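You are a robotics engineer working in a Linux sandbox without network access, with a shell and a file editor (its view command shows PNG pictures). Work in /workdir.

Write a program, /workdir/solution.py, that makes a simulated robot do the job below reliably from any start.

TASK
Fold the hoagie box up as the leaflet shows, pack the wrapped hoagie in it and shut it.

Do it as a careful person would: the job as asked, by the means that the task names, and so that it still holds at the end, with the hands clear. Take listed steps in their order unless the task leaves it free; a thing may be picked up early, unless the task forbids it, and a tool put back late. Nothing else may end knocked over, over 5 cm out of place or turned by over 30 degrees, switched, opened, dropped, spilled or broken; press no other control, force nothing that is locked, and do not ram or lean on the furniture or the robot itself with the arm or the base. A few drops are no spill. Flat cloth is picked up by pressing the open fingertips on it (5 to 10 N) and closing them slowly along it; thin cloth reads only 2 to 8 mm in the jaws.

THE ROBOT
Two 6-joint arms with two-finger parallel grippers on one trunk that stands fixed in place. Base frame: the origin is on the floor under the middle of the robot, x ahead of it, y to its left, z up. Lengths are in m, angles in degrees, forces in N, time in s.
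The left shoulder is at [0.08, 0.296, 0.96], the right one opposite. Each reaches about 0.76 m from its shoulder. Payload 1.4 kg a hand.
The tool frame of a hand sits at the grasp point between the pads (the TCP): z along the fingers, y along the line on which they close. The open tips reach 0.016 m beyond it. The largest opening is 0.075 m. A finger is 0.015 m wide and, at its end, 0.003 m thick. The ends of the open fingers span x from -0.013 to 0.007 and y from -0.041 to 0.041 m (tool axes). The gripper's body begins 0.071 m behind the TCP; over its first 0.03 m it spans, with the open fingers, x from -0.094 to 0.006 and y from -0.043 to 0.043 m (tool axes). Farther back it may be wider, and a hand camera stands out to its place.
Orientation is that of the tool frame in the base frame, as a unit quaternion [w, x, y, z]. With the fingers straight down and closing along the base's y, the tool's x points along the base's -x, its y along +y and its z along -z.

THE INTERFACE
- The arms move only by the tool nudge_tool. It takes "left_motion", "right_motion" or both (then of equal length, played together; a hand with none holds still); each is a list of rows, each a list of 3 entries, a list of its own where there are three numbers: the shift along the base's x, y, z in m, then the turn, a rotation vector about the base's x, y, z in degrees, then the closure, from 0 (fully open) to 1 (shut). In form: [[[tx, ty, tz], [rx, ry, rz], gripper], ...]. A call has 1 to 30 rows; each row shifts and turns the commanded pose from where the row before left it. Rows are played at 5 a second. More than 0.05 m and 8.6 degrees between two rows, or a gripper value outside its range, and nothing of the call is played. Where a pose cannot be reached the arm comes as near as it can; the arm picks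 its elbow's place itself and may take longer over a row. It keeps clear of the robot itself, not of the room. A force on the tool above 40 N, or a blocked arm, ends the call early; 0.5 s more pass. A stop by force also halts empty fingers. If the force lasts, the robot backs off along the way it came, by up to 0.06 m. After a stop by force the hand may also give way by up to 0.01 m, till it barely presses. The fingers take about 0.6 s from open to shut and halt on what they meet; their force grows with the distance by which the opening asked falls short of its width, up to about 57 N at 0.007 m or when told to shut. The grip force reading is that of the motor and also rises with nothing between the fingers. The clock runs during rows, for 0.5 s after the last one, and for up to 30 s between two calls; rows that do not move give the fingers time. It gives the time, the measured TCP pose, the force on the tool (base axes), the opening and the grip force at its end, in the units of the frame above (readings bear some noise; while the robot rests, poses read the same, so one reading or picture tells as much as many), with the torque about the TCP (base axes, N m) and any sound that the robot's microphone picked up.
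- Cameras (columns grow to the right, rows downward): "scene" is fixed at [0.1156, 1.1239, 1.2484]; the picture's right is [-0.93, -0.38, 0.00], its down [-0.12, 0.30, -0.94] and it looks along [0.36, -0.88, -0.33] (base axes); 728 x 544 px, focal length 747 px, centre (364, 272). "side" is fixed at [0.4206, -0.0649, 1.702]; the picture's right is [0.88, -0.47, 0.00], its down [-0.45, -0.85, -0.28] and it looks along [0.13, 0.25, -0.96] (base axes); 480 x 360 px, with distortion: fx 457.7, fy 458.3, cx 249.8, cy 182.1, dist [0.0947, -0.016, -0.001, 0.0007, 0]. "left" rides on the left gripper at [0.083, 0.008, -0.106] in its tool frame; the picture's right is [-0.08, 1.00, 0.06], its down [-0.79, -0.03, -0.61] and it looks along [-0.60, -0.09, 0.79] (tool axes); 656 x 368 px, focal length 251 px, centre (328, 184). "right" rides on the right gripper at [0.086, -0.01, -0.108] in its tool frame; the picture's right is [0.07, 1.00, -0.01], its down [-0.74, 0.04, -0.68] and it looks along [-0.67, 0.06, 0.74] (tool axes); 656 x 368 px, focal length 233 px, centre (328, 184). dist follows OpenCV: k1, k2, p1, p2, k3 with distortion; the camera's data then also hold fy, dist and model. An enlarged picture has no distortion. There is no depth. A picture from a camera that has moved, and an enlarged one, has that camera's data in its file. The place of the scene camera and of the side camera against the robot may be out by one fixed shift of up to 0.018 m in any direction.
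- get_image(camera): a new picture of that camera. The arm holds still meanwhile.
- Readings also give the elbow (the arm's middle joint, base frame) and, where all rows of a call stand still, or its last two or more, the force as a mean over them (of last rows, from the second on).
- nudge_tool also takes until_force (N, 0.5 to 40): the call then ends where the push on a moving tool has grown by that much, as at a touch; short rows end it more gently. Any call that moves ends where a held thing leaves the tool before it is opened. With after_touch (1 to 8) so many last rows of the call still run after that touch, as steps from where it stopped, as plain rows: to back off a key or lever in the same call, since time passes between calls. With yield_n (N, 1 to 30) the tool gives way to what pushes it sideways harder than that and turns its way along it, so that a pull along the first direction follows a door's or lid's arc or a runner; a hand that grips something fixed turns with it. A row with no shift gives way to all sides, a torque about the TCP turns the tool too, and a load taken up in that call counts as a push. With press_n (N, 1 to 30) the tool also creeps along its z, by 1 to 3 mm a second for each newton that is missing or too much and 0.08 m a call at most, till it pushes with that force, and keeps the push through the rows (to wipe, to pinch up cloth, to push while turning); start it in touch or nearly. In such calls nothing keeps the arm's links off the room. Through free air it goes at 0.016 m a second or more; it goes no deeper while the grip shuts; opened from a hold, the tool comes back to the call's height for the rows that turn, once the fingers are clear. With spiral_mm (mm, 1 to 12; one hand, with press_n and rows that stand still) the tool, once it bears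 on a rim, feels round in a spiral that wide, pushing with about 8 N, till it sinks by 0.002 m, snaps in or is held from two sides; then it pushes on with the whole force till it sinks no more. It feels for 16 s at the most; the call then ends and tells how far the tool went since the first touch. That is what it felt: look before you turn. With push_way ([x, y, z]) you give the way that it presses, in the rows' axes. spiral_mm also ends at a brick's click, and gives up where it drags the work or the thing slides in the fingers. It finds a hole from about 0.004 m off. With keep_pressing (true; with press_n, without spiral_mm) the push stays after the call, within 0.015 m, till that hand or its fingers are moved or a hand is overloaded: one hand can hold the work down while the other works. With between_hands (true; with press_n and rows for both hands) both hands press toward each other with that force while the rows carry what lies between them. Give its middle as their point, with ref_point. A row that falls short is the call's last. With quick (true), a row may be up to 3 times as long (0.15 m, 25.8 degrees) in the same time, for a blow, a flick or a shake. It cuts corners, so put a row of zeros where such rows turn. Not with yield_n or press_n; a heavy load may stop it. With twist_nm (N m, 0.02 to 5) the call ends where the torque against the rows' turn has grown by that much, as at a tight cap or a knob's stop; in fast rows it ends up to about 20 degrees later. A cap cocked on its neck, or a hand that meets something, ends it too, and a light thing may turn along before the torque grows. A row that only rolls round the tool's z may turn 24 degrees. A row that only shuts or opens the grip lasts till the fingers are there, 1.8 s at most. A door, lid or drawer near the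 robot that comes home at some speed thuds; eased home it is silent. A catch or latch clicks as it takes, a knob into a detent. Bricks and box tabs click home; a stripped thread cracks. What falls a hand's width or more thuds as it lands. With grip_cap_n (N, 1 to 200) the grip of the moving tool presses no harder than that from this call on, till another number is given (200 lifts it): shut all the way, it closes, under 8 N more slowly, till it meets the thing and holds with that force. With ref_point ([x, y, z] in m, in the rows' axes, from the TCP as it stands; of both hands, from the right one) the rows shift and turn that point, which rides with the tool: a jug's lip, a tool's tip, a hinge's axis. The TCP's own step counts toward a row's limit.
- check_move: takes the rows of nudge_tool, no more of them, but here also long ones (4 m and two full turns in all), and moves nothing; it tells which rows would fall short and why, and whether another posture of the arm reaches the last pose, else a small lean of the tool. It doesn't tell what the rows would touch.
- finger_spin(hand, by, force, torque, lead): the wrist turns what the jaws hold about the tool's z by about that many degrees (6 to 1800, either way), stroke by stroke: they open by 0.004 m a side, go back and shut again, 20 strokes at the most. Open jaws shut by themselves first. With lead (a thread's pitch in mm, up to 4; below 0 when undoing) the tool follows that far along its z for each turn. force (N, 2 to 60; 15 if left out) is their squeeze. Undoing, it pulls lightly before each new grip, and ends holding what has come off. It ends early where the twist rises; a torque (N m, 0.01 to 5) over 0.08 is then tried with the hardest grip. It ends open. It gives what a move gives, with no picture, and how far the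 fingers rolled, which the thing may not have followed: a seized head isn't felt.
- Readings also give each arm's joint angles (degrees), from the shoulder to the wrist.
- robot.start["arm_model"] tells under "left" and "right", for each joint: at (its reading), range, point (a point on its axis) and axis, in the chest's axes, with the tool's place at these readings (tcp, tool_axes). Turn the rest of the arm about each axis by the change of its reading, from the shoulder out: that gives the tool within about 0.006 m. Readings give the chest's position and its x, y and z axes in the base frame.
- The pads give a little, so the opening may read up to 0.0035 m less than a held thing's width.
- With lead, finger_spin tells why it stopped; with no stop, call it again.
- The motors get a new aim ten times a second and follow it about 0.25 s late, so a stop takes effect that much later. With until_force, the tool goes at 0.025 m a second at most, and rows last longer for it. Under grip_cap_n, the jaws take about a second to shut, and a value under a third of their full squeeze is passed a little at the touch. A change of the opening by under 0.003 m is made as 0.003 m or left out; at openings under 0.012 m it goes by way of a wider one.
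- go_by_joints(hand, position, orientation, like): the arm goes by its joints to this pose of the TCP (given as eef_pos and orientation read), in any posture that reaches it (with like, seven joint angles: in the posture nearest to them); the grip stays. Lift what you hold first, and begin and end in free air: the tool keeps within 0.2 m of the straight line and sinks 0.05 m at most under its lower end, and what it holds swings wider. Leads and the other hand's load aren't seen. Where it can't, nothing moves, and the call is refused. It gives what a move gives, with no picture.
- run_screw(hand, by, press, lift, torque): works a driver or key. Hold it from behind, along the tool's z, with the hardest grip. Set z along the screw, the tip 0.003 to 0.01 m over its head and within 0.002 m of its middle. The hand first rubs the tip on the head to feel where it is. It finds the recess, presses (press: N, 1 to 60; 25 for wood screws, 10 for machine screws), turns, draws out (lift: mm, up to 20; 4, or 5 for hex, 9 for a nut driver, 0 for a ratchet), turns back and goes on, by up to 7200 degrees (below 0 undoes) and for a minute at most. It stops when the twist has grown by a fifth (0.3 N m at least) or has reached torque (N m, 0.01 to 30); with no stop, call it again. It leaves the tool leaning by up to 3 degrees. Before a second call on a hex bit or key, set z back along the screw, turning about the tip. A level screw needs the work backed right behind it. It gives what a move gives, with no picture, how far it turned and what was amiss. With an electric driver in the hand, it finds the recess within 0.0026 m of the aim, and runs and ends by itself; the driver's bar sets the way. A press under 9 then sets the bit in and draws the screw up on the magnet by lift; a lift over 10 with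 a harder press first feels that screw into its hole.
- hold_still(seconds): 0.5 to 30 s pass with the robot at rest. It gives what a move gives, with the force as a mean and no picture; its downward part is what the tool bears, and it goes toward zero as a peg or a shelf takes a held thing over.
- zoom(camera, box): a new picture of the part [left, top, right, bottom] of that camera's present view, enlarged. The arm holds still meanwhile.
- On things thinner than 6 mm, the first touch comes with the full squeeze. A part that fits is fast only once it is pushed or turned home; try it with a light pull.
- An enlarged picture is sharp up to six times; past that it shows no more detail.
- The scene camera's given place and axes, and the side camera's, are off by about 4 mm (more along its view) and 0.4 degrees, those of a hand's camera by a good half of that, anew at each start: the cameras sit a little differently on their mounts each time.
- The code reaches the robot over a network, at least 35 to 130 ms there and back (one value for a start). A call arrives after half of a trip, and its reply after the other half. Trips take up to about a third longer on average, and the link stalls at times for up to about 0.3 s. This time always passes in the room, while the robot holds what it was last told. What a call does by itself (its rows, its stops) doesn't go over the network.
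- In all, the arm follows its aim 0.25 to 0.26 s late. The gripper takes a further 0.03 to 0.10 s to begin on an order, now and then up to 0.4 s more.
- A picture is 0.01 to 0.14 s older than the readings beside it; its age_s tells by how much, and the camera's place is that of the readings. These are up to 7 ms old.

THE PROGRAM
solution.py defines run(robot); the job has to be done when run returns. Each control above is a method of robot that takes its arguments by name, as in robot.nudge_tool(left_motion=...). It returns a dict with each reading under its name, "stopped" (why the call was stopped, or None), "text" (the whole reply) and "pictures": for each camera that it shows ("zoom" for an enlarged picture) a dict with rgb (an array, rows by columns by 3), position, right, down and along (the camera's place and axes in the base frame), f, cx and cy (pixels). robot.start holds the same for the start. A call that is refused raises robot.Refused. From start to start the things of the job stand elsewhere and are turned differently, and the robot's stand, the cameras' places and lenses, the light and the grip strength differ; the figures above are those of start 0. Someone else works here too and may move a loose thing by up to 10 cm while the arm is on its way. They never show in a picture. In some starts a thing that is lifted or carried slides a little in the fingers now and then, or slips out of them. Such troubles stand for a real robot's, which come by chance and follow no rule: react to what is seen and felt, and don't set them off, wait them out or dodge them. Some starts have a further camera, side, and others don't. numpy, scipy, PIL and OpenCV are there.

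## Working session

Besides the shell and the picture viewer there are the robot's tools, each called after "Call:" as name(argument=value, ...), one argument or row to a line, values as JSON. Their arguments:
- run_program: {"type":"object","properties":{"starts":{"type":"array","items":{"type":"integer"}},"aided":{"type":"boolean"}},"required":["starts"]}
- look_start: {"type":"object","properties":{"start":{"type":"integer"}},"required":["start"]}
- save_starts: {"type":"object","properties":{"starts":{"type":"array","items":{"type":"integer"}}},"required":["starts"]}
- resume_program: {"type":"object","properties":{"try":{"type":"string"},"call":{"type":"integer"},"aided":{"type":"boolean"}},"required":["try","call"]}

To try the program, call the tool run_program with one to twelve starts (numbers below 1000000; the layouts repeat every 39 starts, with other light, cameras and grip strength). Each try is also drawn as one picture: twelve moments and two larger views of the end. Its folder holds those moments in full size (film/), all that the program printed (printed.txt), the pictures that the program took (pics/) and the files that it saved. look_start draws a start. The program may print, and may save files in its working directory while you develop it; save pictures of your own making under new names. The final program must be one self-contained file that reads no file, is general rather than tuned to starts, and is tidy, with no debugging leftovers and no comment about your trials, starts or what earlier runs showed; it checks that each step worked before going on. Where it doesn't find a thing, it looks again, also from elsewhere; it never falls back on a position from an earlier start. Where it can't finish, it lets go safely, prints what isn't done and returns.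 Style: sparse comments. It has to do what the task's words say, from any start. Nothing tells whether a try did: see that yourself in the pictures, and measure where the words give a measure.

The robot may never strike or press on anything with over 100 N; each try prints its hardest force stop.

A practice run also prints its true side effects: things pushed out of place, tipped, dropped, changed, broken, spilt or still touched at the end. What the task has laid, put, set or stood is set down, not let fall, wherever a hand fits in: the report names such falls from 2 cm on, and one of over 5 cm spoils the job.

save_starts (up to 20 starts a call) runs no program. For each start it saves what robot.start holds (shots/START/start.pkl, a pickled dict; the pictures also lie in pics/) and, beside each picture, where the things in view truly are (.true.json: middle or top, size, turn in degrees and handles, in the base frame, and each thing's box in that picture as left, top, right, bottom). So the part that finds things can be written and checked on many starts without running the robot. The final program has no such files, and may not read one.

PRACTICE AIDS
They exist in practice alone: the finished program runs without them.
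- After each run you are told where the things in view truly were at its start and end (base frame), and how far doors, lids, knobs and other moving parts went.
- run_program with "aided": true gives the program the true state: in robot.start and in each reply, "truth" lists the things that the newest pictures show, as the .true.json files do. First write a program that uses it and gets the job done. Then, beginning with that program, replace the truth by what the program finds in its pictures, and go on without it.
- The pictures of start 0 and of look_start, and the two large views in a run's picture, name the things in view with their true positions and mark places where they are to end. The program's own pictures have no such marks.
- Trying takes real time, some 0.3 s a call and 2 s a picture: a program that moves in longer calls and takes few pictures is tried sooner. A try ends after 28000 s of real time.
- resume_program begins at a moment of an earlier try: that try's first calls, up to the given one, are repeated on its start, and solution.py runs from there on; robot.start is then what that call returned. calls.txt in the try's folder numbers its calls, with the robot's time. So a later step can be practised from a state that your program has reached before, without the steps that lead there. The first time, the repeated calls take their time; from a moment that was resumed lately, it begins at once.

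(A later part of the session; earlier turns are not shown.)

Call:
run_program(
  starts=[195,197,199,203,207,210,213,216,217,218,221,224],
  aided=true,
)

```text
start 195: the program ran to its end; ended at 717 s after 560 calls; force stops 0; side effects: none; picture: runs/104_start195/film.png
truly, at the start (base frame, m): hoagie box middle [0.451, 0.101, 0.741], turned -75.0 degrees; wrapped hoagie middle [0.699, -0.092, 0.762], turned -18.0 degrees; hoagie box inside top [0.455, 0.102, 0.742], turned -75.0 degrees; hoagie box left front ear middle [0.338, 0.211, 0.741], turned to -0.0 degrees (shut 90.0, open 0.0); hoagie box front wall middle [0.371, 0.08, 0.741], turned to -0.0 degrees (shut 90.0, open 0.0); hoagie box left outer wall middle [0.414, 0.242, 0.741], turned to -0.0 degrees (shut 90.0, open 0.0); hoagie box left wall top middle [0.405, 0.275, 0.741], turned to 0.0 degrees (shut 90.0, open 0.0); hoagie box left inner wall middle [0.397, 0.307, 0.741], turned to 0.0 degrees (shut 90.0, open 0.0); hoagie box right front ear middle [0.406, -0.051, 0.741], turned to -0.0 degrees (shut 90.0, open 0.0); hoagie box left back ear middle [0.496, 0.252, 0.741], turned to 0.0 degrees (shut 90.0, open 0.0); hoagie box back wall middle [0.531, 0.122, 0.741], turned to -0.0 degrees (shut 90.0, open 0.0); hoagie box right outer wall middle [0.488, -0.041, 0.741], turned to 0.0 degrees (shut 90.0, open 0.0); hoagie box right wall top middle [0.496, -0.074, 0.741], turned to 0.0 degrees (shut 90.0, open 0.0); hoagie box right back ear middle [0.564, -0.01, 0.741], turned to 0.0 degrees (shut 90.0, open 0.0); hoagie box left lid wing middle [0.578, 0.265, 0.741], turned to 0.0 degrees (shut 90.0, open 0.0); hoagie box lid middle [0.61, 0.142, 0.741], turned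 to -0.0 degrees (shut 90.0, open 0.0)
truly, at the end (base frame, m): hoagie box middle [0.411, 0.0, 0.741], turned -89.0 degrees; wrapped hoagie middle [0.407, -0.003, 0.765], turned 90.0 degrees; hoagie box inside top [0.415, 0.0, 0.742], turned -89.0 degrees; hoagie box left wall top middle [0.409, 0.113, 0.803], turned to 80.5 degrees (shut 90.0, open 0.0); hoagie box right wall top middle [0.413, -0.112, 0.802], turned to 80.9 degrees (shut 90.0, open 0.0); hoagie box left outer wall middle [0.409, 0.116, 0.772], turned to 89.6 degrees (shut 90.0, open 0.0); hoagie box left front ear middle [0.379, 0.112, 0.77], turned to 89.5 degrees (shut 90.0, open 0.0); hoagie box right outer wall middle [0.413, -0.116, 0.772], turned to 89.6 degrees (shut 90.0, open 0.0); hoagie box right front ear middle [0.383, -0.113, 0.77], turned to 89.5 degrees (shut 90.0, open 0.0); hoagie box left inner wall middle [0.409, 0.109, 0.773], turned to 98.7 degrees (shut 90.0, open 0.0); hoagie box right inner wall middle [0.413, -0.109, 0.773], turned to 98.4 degrees (shut 90.0, open 0.0); hoagie box right lid wing middle [0.414, -0.102, 0.777], turned to 95.5 degrees (shut 90.0, open 0.0); hoagie box left lid wing middle [0.41, 0.101, 0.778], turned to 100.6 degrees (shut 90.0, open 0.0); hoagie box left back ear middle [0.438, 0.114, 0.77], turned to 89.5 degrees (shut 90.0, open 0.0); hoagie box right back ear middle [0.442, -0.112, 0.77], turned to 89.5 degrees (shut 90.0, open 0.0); hoagie box lid middle [0.411, 0.0, 0.8], turned to 91.5 degrees (shut 90.0, open 0.0)
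truly, parts that move: hoagie box left front ear turns from 90 (shut) to 0 (open) degrees: -0 at the start, -0 to 151.4 on the way, 89.5 at the end; hoagie box front wall turns from 90 (shut) to 0 (open) degrees: -0 at the start, -6.2 to 107.9 on the way, 89.3 at the end; hoagie box left outer wall turns from 90 (shut) to 0 (open) degrees: -0 at the start, -7.4 to 90.2 on the way, 89.6 at the end; hoagie box left wall top turns from 90 (shut) to 0 (open) degrees: 0 at the start, -1 to 92 on the way, 80.5 at the end; hoagie box left inner wall turns from 90 (shut) to 0 (open) degrees: 0 at the start, 0 to 109.3 on the way, 98.7 at the end; hoagie box right front ear turns from 90 (shut) to 0 (open) degrees: -0 at the start, -0 to 150.1 on the way, 89.5 at the end; hoagie box left back ear turns from 90 (shut) to 0 (open) degrees: 0 at the start, -77.4 to 148.7 on the way, 89.5 at the end; hoagie box back wall turns from 90 (shut) to 0 (open) degrees: -0 at the start, -0.7 to 160.8 on the way, 91.1 at the end

start 197: the program ran to its end; ended at 967 s after 848 calls; force stops 0; side effects: none; picture: runs/104_start197/film.png
truly, at the start (base frame, m): hoagie box middle [0.476, 0.092, 0.746], turned -89.0 degrees; wrapped hoagie middle [0.637, -0.142, 0.767], turned 20.0 degrees; hoagie box inside top [0.48, 0.092, 0.747], turned -89.0 degrees; hoagie box left front ear middle [0.393, 0.227, 0.746], turned to -0.0 degrees (shut 90.0, open 0.0); hoagie box front wall middle [0.393, 0.091, 0.746], turned to -0.0 degrees (shut 90.0, open 0.0); hoagie box left outer wall middle [0.475, 0.239, 0.746], turned to -0.0 degrees (shut 90.0, open 0.0); hoagie box left wall top middle [0.474, 0.272, 0.746], turned to 0.0 degrees (shut 90.0, open 0.0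); hoagie box left inner wall middle [0.474, 0.306, 0.746], turned to 0.0 degrees (shut 90.0, open 0.0); hoagie box left back ear middle [0.556, 0.228, 0.746], turned to 0.0 degrees (shut 90.0, open 0.0); hoagie box back wall middle [0.559, 0.093, 0.746], turned to -0.0 degrees (shut 90.0, open 0.0); hoagie box right front ear middle [0.396, -0.044, 0.746], turned to -0.0 degrees (shut 90.0, open 0.0); hoagie box right outer wall middle [0.478, -0.054, 0.746], turned to 0.0 degrees (shut 90.0, open 0.0); hoagie box right wall top middle [0.478, -0.088, 0.746], turned to 0.0 degrees (shut 90.0, open 0.0); hoagie box left lid wing middle [0.639, 0.221, 0.746], turned to 0.0 degrees (shut 90.0, open 0.0); hoagie box lid middle [0.641, 0.094, 0.746], turned to -0.0 degrees (shut 90.0, open 0.0); hoagie box right back ear middle [0.559, -0.043, 0.746], turned to 0.0 degrees (shut 90.0, open 0.0)
truly, at the end (base frame, m): hoagie box middle [0.392, 0.009, 0.746], turned -89.0 degrees; wrapped hoagie middle [0.392, 0.016, 0.77], turned 91.0 degrees; hoagie box inside top [0.396, 0.009, 0.747], turned -89.0 degrees; hoagie box right wall top middle [0.394, -0.104, 0.807], turned to 80.5 degrees (shut 90.0, open 0.0); hoagie box left wall top middle [0.39, 0.121, 0.807], turned to 80.6 degrees (shut 90.0, open 0.0); hoagie box right outer wall middle [0.395, -0.107, 0.776], turned to 89.6 degrees (shut 90.0, open 0.0); hoagie box right front ear middle [0.365, -0.105, 0.775], turned to 89.5 degrees (shut 90.0, open 0.0); hoagie box right inner wall middle [0.394, -0.1, 0.778], turned to 98.7 degrees (shut 90.0, open 0.0); hoagie box right lid wing middle [0.395, -0.094, 0.782], turned to 95.0 degrees (shut 90.0, open 0.0); hoagie box left outer wall middle [0.39, 0.125, 0.776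], turned to 89.6 degrees (shut 90.0, open 0.0); hoagie box left front ear middle [0.36, 0.121, 0.775], turned to 89.5 degrees (shut 90.0, open 0.0); hoagie box left inner wall middle [0.39, 0.118, 0.778], turned to 98.6 degrees (shut 90.0, open 0.0); hoagie box right back ear middle [0.423, -0.103, 0.774], turned to 89.5 degrees (shut 90.0, open 0.0); hoagie box left lid wing middle [0.391, 0.111, 0.782], turned to 94.9 degrees (shut 90.0, open 0.0); hoagie box left back ear middle [0.418, 0.122, 0.774], turned to 89.5 degrees (shut 90.0, open 0.0); hoagie box lid middle [0.392, 0.009, 0.804], turned to 91.5 degrees (shut 90.0, open 0.0)
truly, parts that move: hoagie box left front ear turns from 90 (shut) to 0 (open) degrees: -0 at the start, -0 to 148.5 on the way, 89.5 at the end; hoagie box front wall turns from 90 (shut) to 0 (open) degrees: -0 at the start, -6.9 to 106.9 on the way, 89.3 at the end; hoagie box left outer wall turns from 90 (shut) to 0 (open) degrees: -0 at the start, -6.2 to 89.9 on the way, 89.6 at the end; hoagie box left wall top turns from 90 (shut) to 0 (open) degrees: 0 at the start, -3.6 to 88.6 on the way, 80.6 at the end; hoagie box left inner wall turns from 90 (shut) to 0 (open) degrees: 0 at the start, 0 to 109.5 on the way, 98.6 at the end; hoagie box left back ear turns from 90 (shut) to 0 (open) degrees: 0 at the start, -76.2 to 138.9 on the way, 89.5 at the end; hoagie box back wall turns from 90 (shut) to 0 (open) degrees: -0 at the start, -0.4 to 160.4 on the way, 91.1 at the end; hoagie box right front ear turns from 90 (shut) to 0 (open) degrees: -0 at the start, -0 to 150.7 on the way, 89.5 at the end

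start 199: the program ran to its end; ended at 745 s after 559 calls; force stops 0; side effects: none; picture: runs/104_start199/film.png
truly, at the start (base frame, m): hoagie box middle [0.457, 0.195, 0.747], turned -52.0 degrees; wrapped hoagie middle [0.648, -0.074, 0.768], turned -18.0 degrees; hoagie box inside top [0.46, 0.198, 0.749], turned -52.0 degrees; hoagie box left front ear middle [0.309, 0.251, 0.747], turned to -0.0 degrees (shut 90.0, open 0.0); hoagie box left outer wall middle [0.366, 0.31, 0.747], turned to -0.0 degrees (shut 90.0, open 0.0); hoagie box left wall top middle [0.345, 0.337, 0.747], turned to 0.0 degrees (shut 90.0, open 0.0); hoagie box left inner wall middle [0.325, 0.363, 0.747], turned to 0.0 degrees (shut 90.0, open 0.0); hoagie box front wall middle [0.392, 0.144, 0.747], turned to -0.0 degrees (shut 90.0, open 0.0); hoagie box left back ear middle [0.437, 0.352, 0.747], turned to 0.0 degrees (shut 90.0, open 0.0); hoagie box back wall middle [0.522, 0.247, 0.747], turned to -0.0 degrees (shut 90.0, open 0.0); hoagie box left lid wing middle [0.507, 0.397, 0.747], turned to 0.0 degrees (shut 90.0, open 0.0); hoagie box right front ear middle [0.477, 0.038, 0.747], turned to -0.0 degrees (shut 90.0, open 0.0); hoagie box lid middle [0.586, 0.297, 0.747], turned to -0.0 degrees (shut 90.0, open 0.0); hoagie box right outer wall middle [0.548, 0.08, 0.747], turned to 0.0 degrees (shut 90.0, open 0.0); hoagie box right back ear middle [0.605, 0.14, 0.747], turned to 0.0 degrees (shut 90.0, open 0.0); hoagie box right wall top middle [0.569, 0.054, 0.747], turned to 0.0 degrees (shut 90.0, open 0.0)
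truly, at the end (base frame, m): hoagie box middle [0.402, 0.014, 0.747], turned -91.0 degrees; wrapped hoagie middle [0.399, 0.017, 0.771], turned 86.0 degrees; hoagie box inside top [0.406, 0.014, 0.749], turned -91.0 degrees; hoagie box right wall top middle [0.401, -0.099, 0.809], turned to 80.5 degrees (shut 90.0, open 0.0); hoagie box left wall top middle [0.404, 0.127, 0.809], turned to 80.7 degrees (shut 90.0, open 0.0); hoagie box right outer wall middle [0.401, -0.102, 0.778], turned to 89.6 degrees (shut 90.0, open 0.0); hoagie box left outer wall middle [0.404, 0.13, 0.778], turned to 89.6 degrees (shut 90.0, open 0.0); hoagie box left front ear middle [0.374, 0.127, 0.777], turned to 89.5 degrees (shut 90.0, open 0.0); hoagie box right front ear middle [0.371, -0.098, 0.777], turned to 89.5 degrees (shut 90.0, open 0.0); hoagie box right inner wall middle [0.401, -0.095, 0.779], turned to 98.7 degrees (shut 90.0, open 0.0); hoagie box left inner wall middle [0.404, 0.123, 0.779], turned to 98.5 degrees (shut 90.0, open 0.0); hoagie box right lid wing middle [0.402, -0.088, 0.784], turned to 95.9 degrees (shut 90.0, open 0.0); hoagie box left lid wing middle [0.405, 0.115, 0.784], turned to 99.1 degrees (shut 90.0, open 0.0); hoagie box right back ear middle [0.43, -0.099, 0.776], turned to 89.5 degrees (shut 90.0, open 0.0); hoagie box left back ear middle [0.433, 0.126, 0.776], turned to 89.5 degrees (shut 90.0, open 0.0); hoagie box lid middle [0.403, 0.014, 0.806], turned to 91.5 degrees (shut 90.0, open 0.0)
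truly, parts that move: hoagie box left front ear turns from 90 (shut) to 0 (open) degrees: -0 at the start, -0 to 148.9 on the way, 89.5 at the end; hoagie box left outer wall turns from 90 (shut) to 0 (open) degrees: -0 at the start, -4.1 to 90.4 on the way, 89.6 at the end; hoagie box left wall top turns from 90 (shut) to 0 (open) degrees: 0 at the start, -2.2 to 97.9 on the way, 80.7 at the end; hoagie box left inner wall turns from 90 (shut) to 0 (open) degrees: 0 at the start, 0 to 108.9 on the way, 98.5 at the end; hoagie box front wall turns from 90 (shut) to 0 (open) degrees: -0 at the start, -7.3 to 107.4 on the way, 89.3 at the end; hoagie box left back ear turns from 90 (shut) to 0 (open) degrees: 0 at the start, -76.3 to 145.3 on the way, 89.5 at the end; hoagie box back wall turns from 90 (shut) to 0 (open) degrees: -0 at the start, -0.5 to 160.4 on the way, 91.1 at the end; hoagie box left lid wing turns from 90 (shut) to 0 (open) degrees: 0 at the start, -13 to 168.3 on the way, 99.1 at the end

start 203: the program ran to its end; ended at 715 s after 566 calls; force stops 0; side effects: box hoagie broken; picture: runs/104_start203/film.png
truly, at the start (base frame, m): hoagie box middle [0.441, 0.307, 0.736], turned -125.0 degrees; wrapped hoagie middle [0.677, 0.005, 0.757], turned -2.0 degrees; hoagie box inside top [0.445, 0.304, 0.737], turned -125.0 degrees; hoagie box front wall middle [0.374, 0.355, 0.736], turned to -0.0 degrees (shut 90.0, open 0.0); hoagie box right front ear middle [0.297, 0.243, 0.736], turned to -0.0 degrees (shut 90.0, open 0.0); hoagie box left front ear middle [0.453, 0.464, 0.736], turned to -0.0 degrees (shut 90.0, open 0.0); hoagie box right outer wall middle [0.357, 0.187, 0.736], turned to -0.0 degrees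 (shut 90.0, open 0.0); hoagie box right wall top middle [0.337, 0.159, 0.736], turned to 0.0 degrees (shut 90.0, open 0.0); hoagie box left outer wall middle [0.526, 0.426, 0.736], turned to -0.0 degrees (shut 90.0, open 0.0); hoagie box right inner wall middle [0.318, 0.132, 0.736], turned to 0.0 degrees (shut 90.0, open 0.0); hoagie box back wall middle [0.509, 0.259, 0.736], turned to -0.0 degrees (shut 90.0, open 0.0); hoagie box left wall top middle [0.545, 0.454, 0.736], turned to 0.0 degrees (shut 90.0, open 0.0); hoagie box right back ear middle [0.43, 0.149, 0.736], turned to 0.0 degrees (shut 90.0, open 0.0); hoagie box left inner wall middle [0.565, 0.481, 0.736], turned to 0.0 degrees (shut 90.0, open 0.0); hoagie box left back ear middle [0.586, 0.37, 0.736], turned to 0.0 degrees (shut 90.0, open 0.0); hoagie box lid middle [0.576, 0.212, 0.736], turned to -0.0 degrees (shut 90.0, open 0.0)
truly, at the end (base frame, m): hoagie box middle [0.394, 0.005, 0.736], turned -89.0 degrees; wrapped hoagie middle [0.394, 0.001, 0.76], turned 89.0 degrees; hoagie box inside top [0.398, 0.005, 0.737], turned -89.0 degrees; hoagie box left wall top middle [0.392, 0.118, 0.798], turned to 80.4 degrees (shut 90.0, open 0.0); hoagie box right wall top middle [0.397, -0.107, 0.798], turned to 80.6 degrees (shut 90.0, open 0.0); hoagie box left outer wall middle [0.391, 0.121, 0.767], turned to 89.6 degrees (shut 90.0, open 0.0); hoagie box left front ear middle [0.362, 0.117, 0.765], turned to 89.5 degrees (shut 90.0, open 0.0); hoagie box right outer wall middle [0.397, -0.111, 0.767], turned to 89.6 degrees (shut 90.0, open 0.0); hoagie box right front ear middle [0.367, -0.108, 0.765], turned to 89.5 degrees (shut 90.0, open 0.0); hoagie box left inner wall middle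 [0.392, 0.114, 0.768], turned to 98.8 degrees (shut 90.0, open 0.0); hoagie box right inner wall middle [0.397, -0.104, 0.768], turned to 98.6 degrees (shut 90.0, open 0.0); hoagie box left lid wing middle [0.393, 0.106, 0.773], turned to 100.2 degrees (shut 90.0, open 0.0); hoagie box right lid wing middle [0.398, -0.097, 0.772], turned to 96.4 degrees (shut 90.0, open 0.0); hoagie box left back ear middle [0.42, 0.119, 0.765], turned to 89.5 degrees (shut 90.0, open 0.0); hoagie box right back ear middle [0.426, -0.107, 0.765], turned to 89.5 degrees (shut 90.0, open 0.0); hoagie box lid middle [0.395, 0.005, 0.795], turned to 91.5 degrees (shut 90.0, open 0.0)
truly, parts that move: hoagie box front wall turns from 90 (shut) to 0 (open) degrees: -0 at the start, -7.6 to 106.6 on the way, 89.3 at the end; hoagie box right front ear turns from 90 (shut) to 0 (open) degrees: -0 at the start, -0 to 148 on the way, 89.5 at the end; hoagie box left front ear turns from 90 (shut) to 0 (open) degrees: -0 at the start, -0 to 147.7 on the way, 89.5 at the end; hoagie box right outer wall turns from 90 (shut) to 0 (open) degrees: -0 at the start, -3.1 to 90.4 on the way, 89.6 at the end; hoagie box right wall top turns from 90 (shut) to 0 (open) degrees: 0 at the start, -2.5 to 86.7 on the way, 80.6 at the end; hoagie box left outer wall turns from 90 (shut) to 0 (open) degrees: -0 at the start, -6.8 to 90.4 on the way, 89.6 at the end; hoagie box right inner wall turns from 90 (shut) to 0 (open) degrees: 0 at the start, 0 to 110 on the way, 98.6 at the end; hoagie box back wall turns from 90 (shut) to 0 (open) degrees: -0 at the start, -1.8 to 158.2 on the way, 91.1 at the end

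start 207: the program ran to its end; ended at 777 s after 651 calls; force stops 0; side effects: none; picture: runs/104_start207/film.png
truly, at the start (base frame, m): hoagie box middle [0.344, 0.046, 0.736], turned -77.0 degrees; wrapped hoagie middle [0.515, -0.209, 0.757], turned 11.0 degrees; hoagie box inside top [0.348, 0.047, 0.738], turned -77.0 degrees; hoagie box left back ear middle [0.393, 0.197, 0.736], turned to 0.0 degrees (shut 90.0, open 0.0); hoagie box left outer wall middle [0.311, 0.189, 0.736], turned to -0.0 degrees (shut 90.0, open 0.0); hoagie box left wall top middle [0.304, 0.222, 0.736], turned to 0.0 degrees (shut 90.0, open 0.0); hoagie box left inner wall middle [0.296, 0.255, 0.736], turned to 0.0 degrees (shut 90.0, open 0.0); hoagie box back wall middle [0.425, 0.065, 0.736], turned to -0.0 degrees (shut 90.0, open 0.0); hoagie box left front ear middle [0.234, 0.16, 0.736], turned to -0.0 degrees (shut 90.0, open 0.0); hoagie box left lid wing middle [0.476, 0.207, 0.736], turned to 0.0 degrees (shut 90.0, open 0.0); hoagie box front wall middle [0.263, 0.028, 0.736], turned to -0.0 degrees (shut 90.0, open 0.0); hoagie box lid middle [0.504, 0.083, 0.736], turned to -0.0 degrees (shut 90.0, open 0.0); hoagie box tuck flap middle [0.58, 0.1, 0.736], turned to -0.0 degrees (shut 90.0, open 0.0); hoagie box right back ear middle [0.454, -0.067, 0.736], turned to 0.0 degrees (shut 90.0, open 0.0); hoagie box right outer wall middle [0.376, -0.096, 0.736], turned to 0.0 degrees (shut 90.0, open 0.0); hoagie box right lid wing middle [0.533, -0.041, 0.736], turned to 0.0 degrees (shut 90.0, open 0.0)
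truly, at the end (base frame, m): hoagie box middle [0.393, 0.009, 0.736], turned -88.0 degrees; wrapped hoagie middle [0.392, 0.012, 0.76], turned 90.0 degrees; hoagie box inside top [0.397, 0.009, 0.738], turned -88.0 degrees; hoagie box right wall top middle [0.396, -0.103, 0.798], turned to 82.9 degrees (shut 90.0, open 0.0); hoagie box left wall top middle [0.39, 0.122, 0.798], turned to 81.8 degrees (shut 90.0, open 0.0); hoagie box right outer wall middle [0.396, -0.107, 0.767], turned to 89.6 degrees (shut 90.0, open 0.0); hoagie box right front ear middle [0.366, -0.104, 0.766], turned to 89.5 degrees (shut 90.0, open 0.0); hoagie box left outer wall middle [0.39, 0.125, 0.767], turned to 89.6 degrees (shut 90.0, open 0.0); hoagie box left front ear middle [0.36, 0.121, 0.766], turned to 89.5 degrees (shut 90.0, open 0.0); hoagie box right inner wall middle [0.396, -0.1, 0.768], turned to 96.3 degrees (shut 90.0, open 0.0); hoagie box right lid wing middle [0.397, -0.093, 0.773], turned to 95.7 degrees (shut 90.0, open 0.0); hoagie box left inner wall middle [0.39, 0.118, 0.768], turned to 97.4 degrees (shut 90.0, open 0.0); hoagie box left lid wing middle [0.392, 0.11, 0.773], turned to 98.8 degrees (shut 90.0, open 0.0); hoagie box right back ear middle [0.425, -0.102, 0.765], turned to 89.5 degrees (shut 90.0, open 0.0); hoagie box left back ear middle [0.419, 0.123, 0.765], turned to 89.5 degrees (shut 90.0, open 0.0); hoagie box lid middle [0.393, 0.009, 0.795], turned to 91.5 degrees (shut 90.0, open 0.0)
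truly, parts that move: hoagie box left back ear turns from 90 (shut) to 0 (open) degrees: 0 at the start, -77.4 to 140.6 on the way, 89.5 at the end; hoagie box left outer wall turns from 90 (shut) to 0 (open) degrees: -0 at the start, -4.9 to 90.4 on the way, 89.6 at the end; hoagie box left wall top turns from 90 (shut) to 0 (open) degrees: 0 at the start, -4.5 to 96.1 on the way, 81.8 at the end; hoagie box left inner wall turns from 90 (shut) to 0 (open) degrees: 0 at the start, -1.2 to 109.8 on the way, 97.4 at the end; hoagie box back wall turns from 90 (shut) to 0 (open) degrees: -0 at the start, -0.4 to 160.7 on the way, 91.1 at the end; hoagie box left front ear turns from 90 (shut) to 0 (open) degrees: -0 at the start, -0 to 149.8 on the way, 89.5 at the end; hoagie box left lid wing turns from 90 (shut) to 0 (open) degrees: 0 at the start, -12.5 to 168 on the way, 98.8 at the end; hoagie box front wall turns from 90 (shut) to 0 (open) degrees: -0 at the start, -5 to 107 on the way, 89.3 at the end

start 210: the program ran to its end; ended at 941 s after 741 calls; force stops 0; side effects: none; picture: runs/104_start210/film.png
truly, at the start (base frame, m): hoagie box middle [0.48, 0.209, 0.745], turned -72.0 degrees; wrapped hoagie middle [0.723, -0.003, 0.766], turned -5.0 degrees; hoagie box inside top [0.484, 0.21, 0.747], turned -72.0 degrees; hoagie box left front ear middle [0.361, 0.313, 0.745], turned to -0.0 degrees (shut 90.0, open 0.0); hoagie box front wall middle [0.401, 0.184, 0.745], turned to -0.0 degrees (shut 90.0, open 0.0); hoagie box left outer wall middle [0.435, 0.348, 0.745], turned to -0.0 degrees (shut 90.0, open 0.0); hoagie box left wall top middle [0.425, 0.381, 0.745], turned to 0.0 degrees (shut 90.0, open 0.0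); hoagie box left inner wall middle [0.415, 0.412, 0.745], turned to 0.0 degrees (shut 90.0, open 0.0); hoagie box left back ear middle [0.516, 0.363, 0.745], turned to 0.0 degrees (shut 90.0, open 0.0); hoagie box right front ear middle [0.444, 0.055, 0.745], turned to -0.0 degrees (shut 90.0, open 0.0); hoagie box back wall middle [0.559, 0.234, 0.745], turned to -0.0 degrees (shut 90.0, open 0.0); hoagie box right outer wall middle [0.525, 0.069, 0.745], turned to -0.0 degrees (shut 90.0, open 0.0); hoagie box left lid wing middle [0.598, 0.38, 0.745], turned to 0.0 degrees (shut 90.0, open 0.0); hoagie box right wall top middle [0.535, 0.037, 0.745], turned to 0.0 degrees (shut 90.0, open 0.0); hoagie box lid middle [0.637, 0.259, 0.745], turned to -0.0 degrees (shut 90.0, open 0.0); hoagie box right back ear middle [0.599, 0.105, 0.745], turned to 0.0 degrees (shut 90.0, open 0.0)
truly, at the end (base frame, m): hoagie box middle [0.416, 0.054, 0.745], turned -88.0 degrees; wrapped hoagie middle [0.415, 0.048, 0.769], turned 91.0 degrees; hoagie box inside top [0.42, 0.054, 0.747], turned -88.0 degrees; hoagie box right wall top middle [0.419, -0.059, 0.807], turned to 80.6 degrees (shut 90.0, open 0.0); hoagie box left wall top middle [0.413, 0.166, 0.807], turned to 80.4 degrees (shut 90.0, open 0.0); hoagie box left outer wall middle [0.413, 0.169, 0.776], turned to 89.6 degrees (shut 90.0, open 0.0); hoagie box right outer wall middle [0.419, -0.062, 0.776], turned to 89.6 degrees (shut 90.0, open 0.0); hoagie box left front ear middle [0.383, 0.165, 0.774], turned to 89.5 degrees (shut 90.0, open 0.0); hoagie box right front ear middle [0.389, -0.06, 0.774], turned to 89.5 degrees (shut 90.0, open 0.0); hoagie box right inner wall middle [0.419, -0.055, 0.777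], turned to 98.7 degrees (shut 90.0, open 0.0); hoagie box left inner wall middle [0.413, 0.162, 0.777], turned to 98.9 degrees (shut 90.0, open 0.0); hoagie box right lid wing middle [0.42, -0.048, 0.782], turned to 96.4 degrees (shut 90.0, open 0.0); hoagie box left lid wing middle [0.414, 0.155, 0.782], turned to 98.4 degrees (shut 90.0, open 0.0); hoagie box right back ear middle [0.448, -0.058, 0.774], turned to 89.5 degrees (shut 90.0, open 0.0); hoagie box left back ear middle [0.442, 0.167, 0.774], turned to 89.5 degrees (shut 90.0, open 0.0); hoagie box lid middle [0.416, 0.054, 0.804], turned to 91.5 degrees (shut 90.0, open 0.0)
truly, parts that move: hoagie box left front ear turns from 90 (shut) to 0 (open) degrees: -0 at the start, -0 to 144.9 on the way, 89.5 at the end; hoagie box front wall turns from 90 (shut) to 0 (open) degrees: -0 at the start, -6.9 to 107.7 on the way, 89.3 at the end; hoagie box left outer wall turns from 90 (shut) to 0 (open) degrees: -0 at the start, -4.5 to 90.1 on the way, 89.6 at the end; hoagie box left wall top turns from 90 (shut) to 0 (open) degrees: 0 at the start, -0.5 to 86.7 on the way, 80.4 at the end; hoagie box left inner wall turns from 90 (shut) to 0 (open) degrees: 0 at the start, 0 to 109 on the way, 98.9 at the end; hoagie box left back ear turns from 90 (shut) to 0 (open) degrees: 0 at the start, -76.2 to 149 on the way, 89.5 at the end; hoagie box right front ear turns from 90 (shut) to 0 (open) degrees: -0 at the start, -0 to 143.4 on the way, 89.5 at the end; hoagie box back wall turns from 90 (shut) to 0 (open) degrees: -0 at the start, -1 to 160.4 on the way, 91.1 at the end

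start 213: the program ran to its end; ended at 843 s after 683 calls; force stops 0; side effects: box hoagie broken; picture: runs/104_start213/film.png
truly, at the start (base frame, m): hoagie box middle [0.434, 0.173, 0.748], turned -81.0 degrees; wrapped hoagie middle [0.689, -0.021, 0.769], turned 2.0 degrees; hoagie box inside top [0.438, 0.174, 0.749], turned -81.0 degrees; hoagie box right front ear middle [0.375, 0.027, 0.748], turned to -0.0 degrees (shut 90.0, open 0.0); hoagie box front wall middle [0.353, 0.16, 0.748], turned to -0.0 degrees (shut 90.0, open 0.0); hoagie box left front ear middle [0.333, 0.294, 0.748], turned to -0.0 degrees (shut 90.0, open 0.0); hoagie box left outer wall middle [0.411, 0.318, 0.748], turned to 0.0 degrees (shut 90.0, open 0.0); hoagie box left wall top middle [0.406, 0.351, 0.748], turned to 0.0 degrees (shut 90.0, open 0.0); hoagie box right inner wall middle [0.468, -0.038, 0.748], turned to 0.0 degrees (shut 90.0, open 0.0); hoagie box right wall top middle [0.463, -0.005, 0.748], turned to 0.0 degrees (shut 90.0, open 0.0); hoagie box right outer wall middle [0.457, 0.029, 0.748], turned to 0.0 degrees (shut 90.0, open 0.0); hoagie box left inner wall middle [0.401, 0.384, 0.748], turned to 0.0 degrees (shut 90.0, open 0.0); hoagie box left back ear middle [0.494, 0.32, 0.748], turned to 0.0 degrees (shut 90.0, open 0.0); hoagie box back wall middle [0.517, 0.186, 0.748], turned to -0.0 degrees (shut 90.0, open 0.0); hoagie box right back ear middle [0.536, 0.052, 0.748], turned to 0.0 degrees (shut 90.0, open 0.0); hoagie box left lid wing middle [0.577, 0.324, 0.748], turned to 0.0 degrees (shut 90.0, open 0.0)
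truly, at the end (base frame, m): hoagie box middle [0.43, -0.02, 0.748], turned -84.0 degrees; wrapped hoagie middle [0.419, -0.034, 0.769], turned 90.0 degrees; hoagie box right wall top middle [0.442, -0.132, 0.809], turned to 82.8 degrees (shut 90.0, open 0.0); hoagie box left wall top middle [0.419, 0.092, 0.81], turned to 80.4 degrees (shut 90.0, open 0.0); hoagie box left outer wall middle [0.419, 0.096, 0.779], turned to 89.6 degrees (shut 90.0, open 0.0); hoagie box right outer wall middle [0.442, -0.135, 0.779], turned to 89.6 degrees (shut 90.0, open 0.0); hoagie box left front ear middle [0.389, 0.089, 0.777], turned to 89.5 degrees (shut 90.0, open 0.0); hoagie box left inner wall middle [0.419, 0.089, 0.78], turned to 98.9 degrees (shut 90.0, open 0.0); hoagie box right lid wing middle [0.442, -0.124, 0.784], turned to 88.9 degrees (shut 90.0, open 0.0); hoagie box right inner wall middle [0.441, -0.128, 0.78], turned to 96.6 degrees (shut 90.0, open 0.0); hoagie box left lid wing middle [0.421, 0.081, 0.785], turned to 99.5 degrees (shut 90.0, open 0.0); hoagie box left back ear middle [0.448, 0.095, 0.777], turned to 89.5 degrees (shut 90.0, open 0.0); hoagie box right back ear middle [0.47, -0.129, 0.777], turned to 89.5 degrees (shut 90.0, open 0.0); hoagie box lid middle [0.431, -0.02, 0.807], turned to 91.5 degrees (shut 90.0, open 0.0); hoagie box front wall middle [0.378, -0.025, 0.778], turned to 89.3 degrees (shut 90.0, open 0.0); hoagie box tuck flap middle [0.381, -0.025, 0.777], turned to 88.1 degrees (shut 90.0, open 0.0)
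truly, parts that move: hoagie box right front ear turns from 90 (shut) to 0 (open) degrees: -0 at the start, -0 to 147.7 on the way, 89.5 at the end; hoagie box front wall turns from 90 (shut) to 0 (open) degrees: -0 at the start, -7.9 to 108.1 on the way, 89.3 at the end; hoagie box left front ear turns from 90 (shut) to 0 (open) degrees: -0 at the start, -0 to 146.6 on the way, 89.5 at the end; hoagie box left outer wall turns from 90 (shut) to 0 (open) degrees: 0 at the start, -5.2 to 90 on the way, 89.6 at the end; hoagie box left wall top turns from 90 (shut) to 0 (open) degrees: 0 at the start, -1.5 to 97.7 on the way, 80.4 at the end; hoagie box right inner wall turns from 90 (shut) to 0 (open) degrees: 0 at the start, 0 to 110.1 on the way, 96.6 at the end; hoagie box right wall top turns from 90 (shut) to 0 (open) degrees: 0 at the start, -1.6 to 96.3 on the way, 82.8 at the end; hoagie box right outer wall turns from 90 (shut) to 0 (open) degrees: 0 at the start, -4.6 to 90 on the way, 89.6 at the end

start 216: the program ran to its end; ended at 792 s after 625 calls; force stops 0; side effects: box hoagie broken; picture: runs/104_start216/film.png
truly, at the start (base frame, m): hoagie box middle [0.353, 0.072, 0.736], turned -82.0 degrees; wrapped hoagie middle [0.535, -0.188, 0.757], turned -20.0 degrees; hoagie box inside top [0.357, 0.073, 0.737], turned -82.0 degrees; hoagie box front wall middle [0.271, 0.06, 0.736], turned to -0.0 degrees (shut 90.0, open 0.0); hoagie box left front ear middle [0.253, 0.195, 0.736], turned to -0.0 degrees (shut 90.0, open 0.0); hoagie box left outer wall middle [0.332, 0.217, 0.736], turned to -0.0 degrees (shut 90.0, open 0.0); hoagie box left wall top middle [0.327, 0.251, 0.736], turned to 0.0 degrees (shut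 90.0, open 0.0); hoagie box back wall middle [0.435, 0.084, 0.736], turned to -0.0 degrees (shut 90.0, open 0.0); hoagie box left back ear middle [0.415, 0.218, 0.736], turned to 0.0 degrees (shut 90.0, open 0.0); hoagie box left inner wall middle [0.323, 0.284, 0.736], turned to 0.0 degrees (shut 90.0, open 0.0); hoagie box right front ear middle [0.292, -0.074, 0.736], turned to -0.0 degrees (shut 90.0, open 0.0); hoagie box lid middle [0.516, 0.096, 0.736], turned to -0.0 degrees (shut 90.0, open 0.0); hoagie box left lid wing middle [0.498, 0.221, 0.736], turned to 0.0 degrees (shut 90.0, open 0.0); hoagie box right outer wall middle [0.374, -0.073, 0.736], turned to 0.0 degrees (shut 90.0, open 0.0); hoagie box right back ear middle [0.453, -0.05, 0.736], turned to 0.0 degrees (shut 90.0, open 0.0); hoagie box right wall top middle [0.379, -0.106, 0.736], turned to 0.0 degrees (shut 90.0, open 0.0)
truly, at the end (base frame, m): hoagie box middle [0.396, 0.007, 0.736], turned -89.0 degrees; wrapped hoagie middle [0.399, 0.003, 0.757], turned 90.0 degrees; hoagie box inside top [0.4, 0.008, 0.737], turned -89.0 degrees; hoagie box left wall top middle [0.395, 0.12, 0.797], turned to 80.0 degrees (shut 90.0, open 0.0); hoagie box right wall top middle [0.397, -0.105, 0.797], turned to 80.2 degrees (shut 90.0, open 0.0); hoagie box right outer wall middle [0.397, -0.108, 0.767], turned to 89.6 degrees (shut 90.0, open 0.0); hoagie box left front ear middle [0.365, 0.12, 0.765], turned to 89.5 degrees (shut 90.0, open 0.0); hoagie box right front ear middle [0.368, -0.105, 0.765], turned to 89.5 degrees (shut 90.0, open 0.0); hoagie box left outer wall middle [0.395, 0.123, 0.767], turned to 89.6 degrees (shut 90.0, open 0.0); hoagie box right inner wall middle [0.397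, -0.101, 0.768], turned to 99.0 degrees (shut 90.0, open 0.0); hoagie box left inner wall middle [0.395, 0.116, 0.768], turned to 99.2 degrees (shut 90.0, open 0.0); hoagie box right lid wing middle [0.398, -0.094, 0.772], turned to 96.7 degrees (shut 90.0, open 0.0); hoagie box left lid wing middle [0.396, 0.108, 0.773], turned to 99.7 degrees (shut 90.0, open 0.0); hoagie box right back ear middle [0.426, -0.105, 0.764], turned to 89.5 degrees (shut 90.0, open 0.0); hoagie box left back ear middle [0.424, 0.12, 0.764], turned to 89.5 degrees (shut 90.0, open 0.0); hoagie box lid middle [0.396, 0.008, 0.794], turned to 91.5 degrees (shut 90.0, open 0.0)
truly, parts that move: hoagie box front wall turns from 90 (shut) to 0 (open) degrees: -0 at the start, -4.5 to 108.8 on the way, 89.3 at the end; hoagie box left front ear turns from 90 (shut) to 0 (open) degrees: -0 at the start, -0 to 148.5 on the way, 89.5 at the end; hoagie box left outer wall turns from 90 (shut) to 0 (open) degrees: -0 at the start, -4.3 to 90.4 on the way, 89.6 at the end; hoagie box left wall top turns from 90 (shut) to 0 (open) degrees: 0 at the start, -3.2 to 97.9 on the way, 80 at the end; hoagie box back wall turns from 90 (shut) to 0 (open) degrees: -0 at the start, -0.5 to 160.2 on the way, 91.1 at the end; hoagie box left back ear turns from 90 (shut) to 0 (open) degrees: 0 at the start, -75.4 to 146.4 on the way, 89.5 at the end; hoagie box left inner wall turns from 90 (shut) to 0 (open) degrees: 0 at the start, 0 to 110.2 on the way, 99.2 at the end; hoagie box right front ear turns from 90 (shut) to 0 (open) degrees: -0 at the start, -0 to 151.8 on the way, 89.5 at the end

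start 217: the program ran to its end; ended at 763 s after 636 calls; force stops 0; side effects: none; picture: runs/104_start217/film.png
truly, at the start (base frame, m): hoagie box middle [0.462, 0.051, 0.75], turned -89.0 degrees; wrapped hoagie middle [0.68, -0.133, 0.771], turned 28.0 degrees; hoagie box inside top [0.466, 0.051, 0.751], turned -89.0 degrees; hoagie box left inner wall middle [0.459, 0.264, 0.75], turned to 0.0 degrees (shut 90.0, open 0.0); hoagie box left front ear middle [0.378, 0.185, 0.75], turned to -0.0 degrees (shut 90.0, open 0.0); hoagie box left wall top middle [0.459, 0.231, 0.75], turned to 0.0 degrees (shut 90.0, open 0.0); hoagie box right inner wall middle [0.465, -0.163, 0.75], turned to 0.0 degrees (shut 90.0, open 0.0); hoagie box left outer wall middle [0.46, 0.197, 0.75], turned to -0.0 degrees (shut 90.0, open 0.0); hoagie box right wall top middle [0.465, -0.13, 0.75], turned to 0.0 degrees (shut 90.0, open 0.0); hoagie box right front ear middle [0.382, -0.086, 0.75], turned to -0.0 degrees (shut 90.0, open 0.0)
truly, at the end (base frame, m): hoagie box middle [0.396, 0.003, 0.75], turned -92.0 degrees; wrapped hoagie middle [0.393, 0.004, 0.774], turned 87.0 degrees; hoagie box inside top [0.4, 0.003, 0.751], turned -92.0 degrees; hoagie box right wall top middle [0.393, -0.11, 0.812], turned to 82.1 degrees (shut 90.0, open 0.0); hoagie box left wall top middle [0.399, 0.116, 0.812], turned to 79.7 degrees (shut 90.0, open 0.0); hoagie box right outer wall middle [0.393, -0.113, 0.781], turned to 89.6 degrees (shut 90.0, open 0.0); hoagie box right front ear middle [0.363, -0.109, 0.779], turned to 89.5 degrees (shut 90.0, open 0.0); hoagie box right inner wall middle [0.393, -0.106, 0.782], turned to 97.1 degrees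 (shut 90.0, open 0.0); hoagie box left outer wall middle [0.399, 0.119, 0.781], turned to 89.6 degrees (shut 90.0, open 0.0); hoagie box left front ear middle [0.369, 0.117, 0.779], turned to 89.5 degrees (shut 90.0, open 0.0); hoagie box right lid wing middle [0.395, -0.099, 0.786], turned to 96.4 degrees (shut 90.0, open 0.0); hoagie box left inner wall middle [0.399, 0.112, 0.782], turned to 99.5 degrees (shut 90.0, open 0.0); hoagie box left lid wing middle [0.4, 0.104, 0.787], turned to 99.1 degrees (shut 90.0, open 0.0); hoagie box right back ear middle [0.422, -0.11, 0.779], turned to 89.5 degrees (shut 90.0, open 0.0); hoagie box left back ear middle [0.428, 0.115, 0.779], turned to 89.5 degrees (shut 90.0, open 0.0); hoagie box lid middle [0.397, 0.003, 0.809], turned to 91.5 degrees (shut 90.0, open 0.0)
truly, parts that move: hoagie box left inner wall turns from 90 (shut) to 0 (open) degrees: 0 at the start, 0 to 109.7 on the way, 99.5 at the end; hoagie box left front ear turns from 90 (shut) to 0 (open) degrees: -0 at the start, -0 to 147.6 on the way, 89.5 at the end; hoagie box left wall top turns from 90 (shut) to 0 (open) degrees: 0 at the start, -2.3 to 95 on the way, 79.7 at the end; hoagie box right inner wall turns from 90 (shut) to 0 (open) degrees: 0 at the start, 0 to 103.8 on the way, 97.1 at the end; hoagie box left outer wall turns from 90 (shut) to 0 (open) degrees: -0 at the start, -6.1 to 90 on the way, 89.6 at the end; hoagie box right wall top turns from 90 (shut) to 0 (open) degrees: 0 at the start, -1.9 to 97.9 on the way, 82.1 at the end; hoagie box right front ear turns from 90 (shut) to 0 (open) degrees: -0 at the start, -0 to 150 on the way, 89.5 at the end; hoagie box right outer wall turns from 90 (shut) to 0 (open) degrees: 0 at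 the start, -4.3 to 90 on the way, 89.6 at the end

start 218: the program ran to its end; ended at 891 s after 829 calls; force stops 0; side effects: none; picture: runs/104_start218/film.png
truly, at the start (base frame, m): hoagie box middle [0.388, 0.136, 0.747], turned -71.0 degrees; wrapped hoagie middle [0.651, -0.11, 0.768], turned -40.0 degrees; hoagie box inside top [0.392, 0.137, 0.748], turned -71.0 degrees; hoagie box left outer wall middle [0.339, 0.274, 0.747], turned to -0.0 degrees (shut 90.0, open 0.0); hoagie box left front ear middle [0.266, 0.237, 0.747], turned to -0.0 degrees (shut 90.0, open 0.0); hoagie box left wall top middle [0.328, 0.306, 0.747], turned to 0.0 degrees (shut 90.0, open 0.0); hoagie box front wall middle [0.31, 0.108, 0.747], turned to -0.0 degrees (shut 90.0, open 0.0); hoagie box left back ear middle [0.42, 0.291, 0.747], turned to 0.0 degrees (shut 90.0, open 0.0); hoagie box left inner wall middle [0.317, 0.337, 0.747], turned to 0.0 degrees (shut 90.0, open 0.0); hoagie box back wall middle [0.466, 0.164, 0.747], turned to -0.0 degrees (shut 90.0, open 0.0); hoagie box left lid wing middle [0.501, 0.31, 0.747], turned to 0.0 degrees (shut 90.0, open 0.0); hoagie box lid middle [0.543, 0.19, 0.747], turned to -0.0 degrees (shut 90.0, open 0.0); hoagie box right front ear middle [0.356, -0.019, 0.747], turned to -0.0 degrees (shut 90.0, open 0.0); hoagie box right outer wall middle [0.437, -0.002, 0.747], turned to -0.0 degrees (shut 90.0, open 0.0); hoagie box right back ear middle [0.51, 0.035, 0.747], turned to 0.0 degrees (shut 90.0, open 0.0); hoagie box right wall top middle [0.448, -0.034, 0.747], turned to 0.0 degrees (shut 90.0, open 0.0)
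truly, at the end (base frame, m): hoagie box middle [0.389, 0.001, 0.747], turned -86.0 degrees; wrapped hoagie middle [0.391, 0.004, 0.771], turned 92.0 degrees; hoagie box inside top [0.393, 0.001, 0.748], turned -86.0 degrees; hoagie box right wall top middle [0.397, -0.112, 0.809], turned to 80.4 degrees (shut 90.0, open 0.0); hoagie box left wall top middle [0.381, 0.113, 0.809], turned to 80.8 degrees (shut 90.0, open 0.0); hoagie box right outer wall middle [0.398, -0.115, 0.778], turned to 89.6 degrees (shut 90.0, open 0.0); hoagie box right front ear middle [0.368, -0.114, 0.776], turned to 89.5 degrees (shut 90.0, open 0.0); hoagie box right inner wall middle [0.397, -0.108, 0.779], turned to 98.8 degrees (shut 90.0, open 0.0); hoagie box right lid wing middle [0.398, -0.101, 0.783], turned to 96.7 degrees (shut 90.0, open 0.0); hoagie box left front ear middle [0.351, 0.111, 0.776], turned to 89.5 degrees (shut 90.0, open 0.0); hoagie box left outer wall middle [0.381, 0.116, 0.778], turned to 89.6 degrees (shut 90.0, open 0.0); hoagie box left inner wall middle [0.381, 0.109, 0.779], turned to 98.4 degrees (shut 90.0, open 0.0); hoagie box right back ear middle [0.426, -0.11, 0.776], turned to 89.5 degrees (shut 90.0, open 0.0); hoagie box left lid wing middle [0.383, 0.102, 0.784], turned to 98.8 degrees (shut 90.0, open 0.0); hoagie box left back ear middle [0.41, 0.115, 0.776], turned to 89.5 degrees (shut 90.0, open 0.0); hoagie box lid middle [0.39, 0.001, 0.806], turned to 91.5 degrees (shut 90.0, open 0.0)
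truly, parts that move: hoagie box left outer wall turns from 90 (shut) to 0 (open) degrees: -0 at the start, -5.2 to 90 on the way, 89.6 at the end; hoagie box left front ear turns from 90 (shut) to 0 (open) degrees: -0 at the start, -0 to 148.3 on the way, 89.5 at the end; hoagie box left wall top turns from 90 (shut) to 0 (open) degrees: 0 at the start, -2.7 to 84.8 on the way, 80.8 at the end; hoagie box front wall turns from 90 (shut) to 0 (open) degrees: -0 at the start, -4 to 107.7 on the way, 89.3 at the end; hoagie box left back ear turns from 90 (shut) to 0 (open) degrees: 0 at the start, -76.7 to 141.2 on the way, 89.5 at the end; hoagie box left inner wall turns from 90 (shut) to 0 (open) degrees: 0 at the start, 0 to 109.9 on the way, 98.4 at the end; hoagie box back wall turns from 90 (shut) to 0 (open) degrees: -0 at the start, -4.6 to 160.6 on the way, 91.1 at the end; hoagie box left lid wing turns from 90 (shut) to 0 (open) degrees: 0 at the start, -12.8 to 168 on the way, 98.8 at the end

start 221: the program ran to its end; ended at 825 s after 619 calls; force stops 1, the hardest at 40 N; side effects: none; picture: runs/104_start221/film.png
truly, at the start (base frame, m): hoagie box middle [0.451, 0.248, 0.742], turned -75.0 degrees; wrapped hoagie middle [0.669, 0.035, 0.763], turned 28.0 degrees; hoagie box inside top [0.455, 0.249, 0.743], turned -75.0 degrees; hoagie box left front ear middle [0.337, 0.357, 0.742], turned to -0.0 degrees (shut 90.0, open 0.0); hoagie box front wall middle [0.371, 0.226, 0.742], turned to -0.0 degrees (shut 90.0, open 0.0); hoagie box left outer wall middle [0.413, 0.389, 0.742], turned to -0.0 degrees (shut 90.0, open 0.0); hoagie box left wall top middle [0.404, 0.422, 0.742], turned to 0.0 degrees (shut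 90.0, open 0.0); hoagie box left inner wall middle [0.396, 0.454, 0.742], turned to 0.0 degrees (shut 90.0, open 0.0); hoagie box left back ear middle [0.495, 0.4, 0.742], turned to 0.0 degrees (shut 90.0, open 0.0); hoagie box back wall middle [0.532, 0.269, 0.742], turned to -0.0 degrees (shut 90.0, open 0.0); hoagie box right front ear middle [0.408, 0.096, 0.742], turned to -0.0 degrees (shut 90.0, open 0.0); hoagie box right outer wall middle [0.49, 0.106, 0.742], turned to 0.0 degrees (shut 90.0, open 0.0); hoagie box left lid wing middle [0.577, 0.413, 0.742], turned to 0.0 degrees (shut 90.0, open 0.0); hoagie box lid middle [0.61, 0.29, 0.742], turned to -0.0 degrees (shut 90.0, open 0.0); hoagie box right wall top middle [0.498, 0.073, 0.742], turned to 0.0 degrees (shut 90.0, open 0.0); hoagie box right back ear middle [0.565, 0.138, 0.742], turned to 0.0 degrees (shut 90.0, open 0.0)
truly, at the end (base frame, m): hoagie box middle [0.394, 0.013, 0.742], turned -89.0 degrees; wrapped hoagie middle [0.392, 0.016, 0.766], turned 89.0 degrees; hoagie box inside top [0.398, 0.013, 0.743], turned -89.0 degrees; hoagie box right wall top middle [0.397, -0.1, 0.803], turned to 81.3 degrees (shut 90.0, open 0.0); hoagie box left wall top middle [0.391, 0.125, 0.803], turned to 80.6 degrees (shut 90.0, open 0.0); hoagie box right front ear middle [0.367, -0.101, 0.771], turned to 89.5 degrees (shut 90.0, open 0.0); hoagie box right outer wall middle [0.397, -0.103, 0.772], turned to 89.6 degrees (shut 90.0, open 0.0); hoagie box left outer wall middle [0.391, 0.129, 0.772], turned to 89.6 degrees (shut 90.0, open 0.0); hoagie box left front ear middle [0.361, 0.125, 0.771], turned to 89.5 degrees (shut 90.0, open 0.0); hoagie box right inner wall middle [0.396, -0.096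, 0.774], turned to 98.0 degrees (shut 90.0, open 0.0); hoagie box left inner wall middle [0.391, 0.122, 0.774], turned to 98.6 degrees (shut 90.0, open 0.0); hoagie box right lid wing middle [0.398, -0.089, 0.778], turned to 96.3 degrees (shut 90.0, open 0.0); hoagie box left lid wing middle [0.393, 0.114, 0.778], turned to 97.7 degrees (shut 90.0, open 0.0); hoagie box right back ear middle [0.425, -0.099, 0.77], turned to 89.5 degrees (shut 90.0, open 0.0); hoagie box left back ear middle [0.42, 0.126, 0.77], turned to 89.5 degrees (shut 90.0, open 0.0); hoagie box lid middle [0.394, 0.013, 0.8], turned to 91.5 degrees (shut 90.0, open 0.0)
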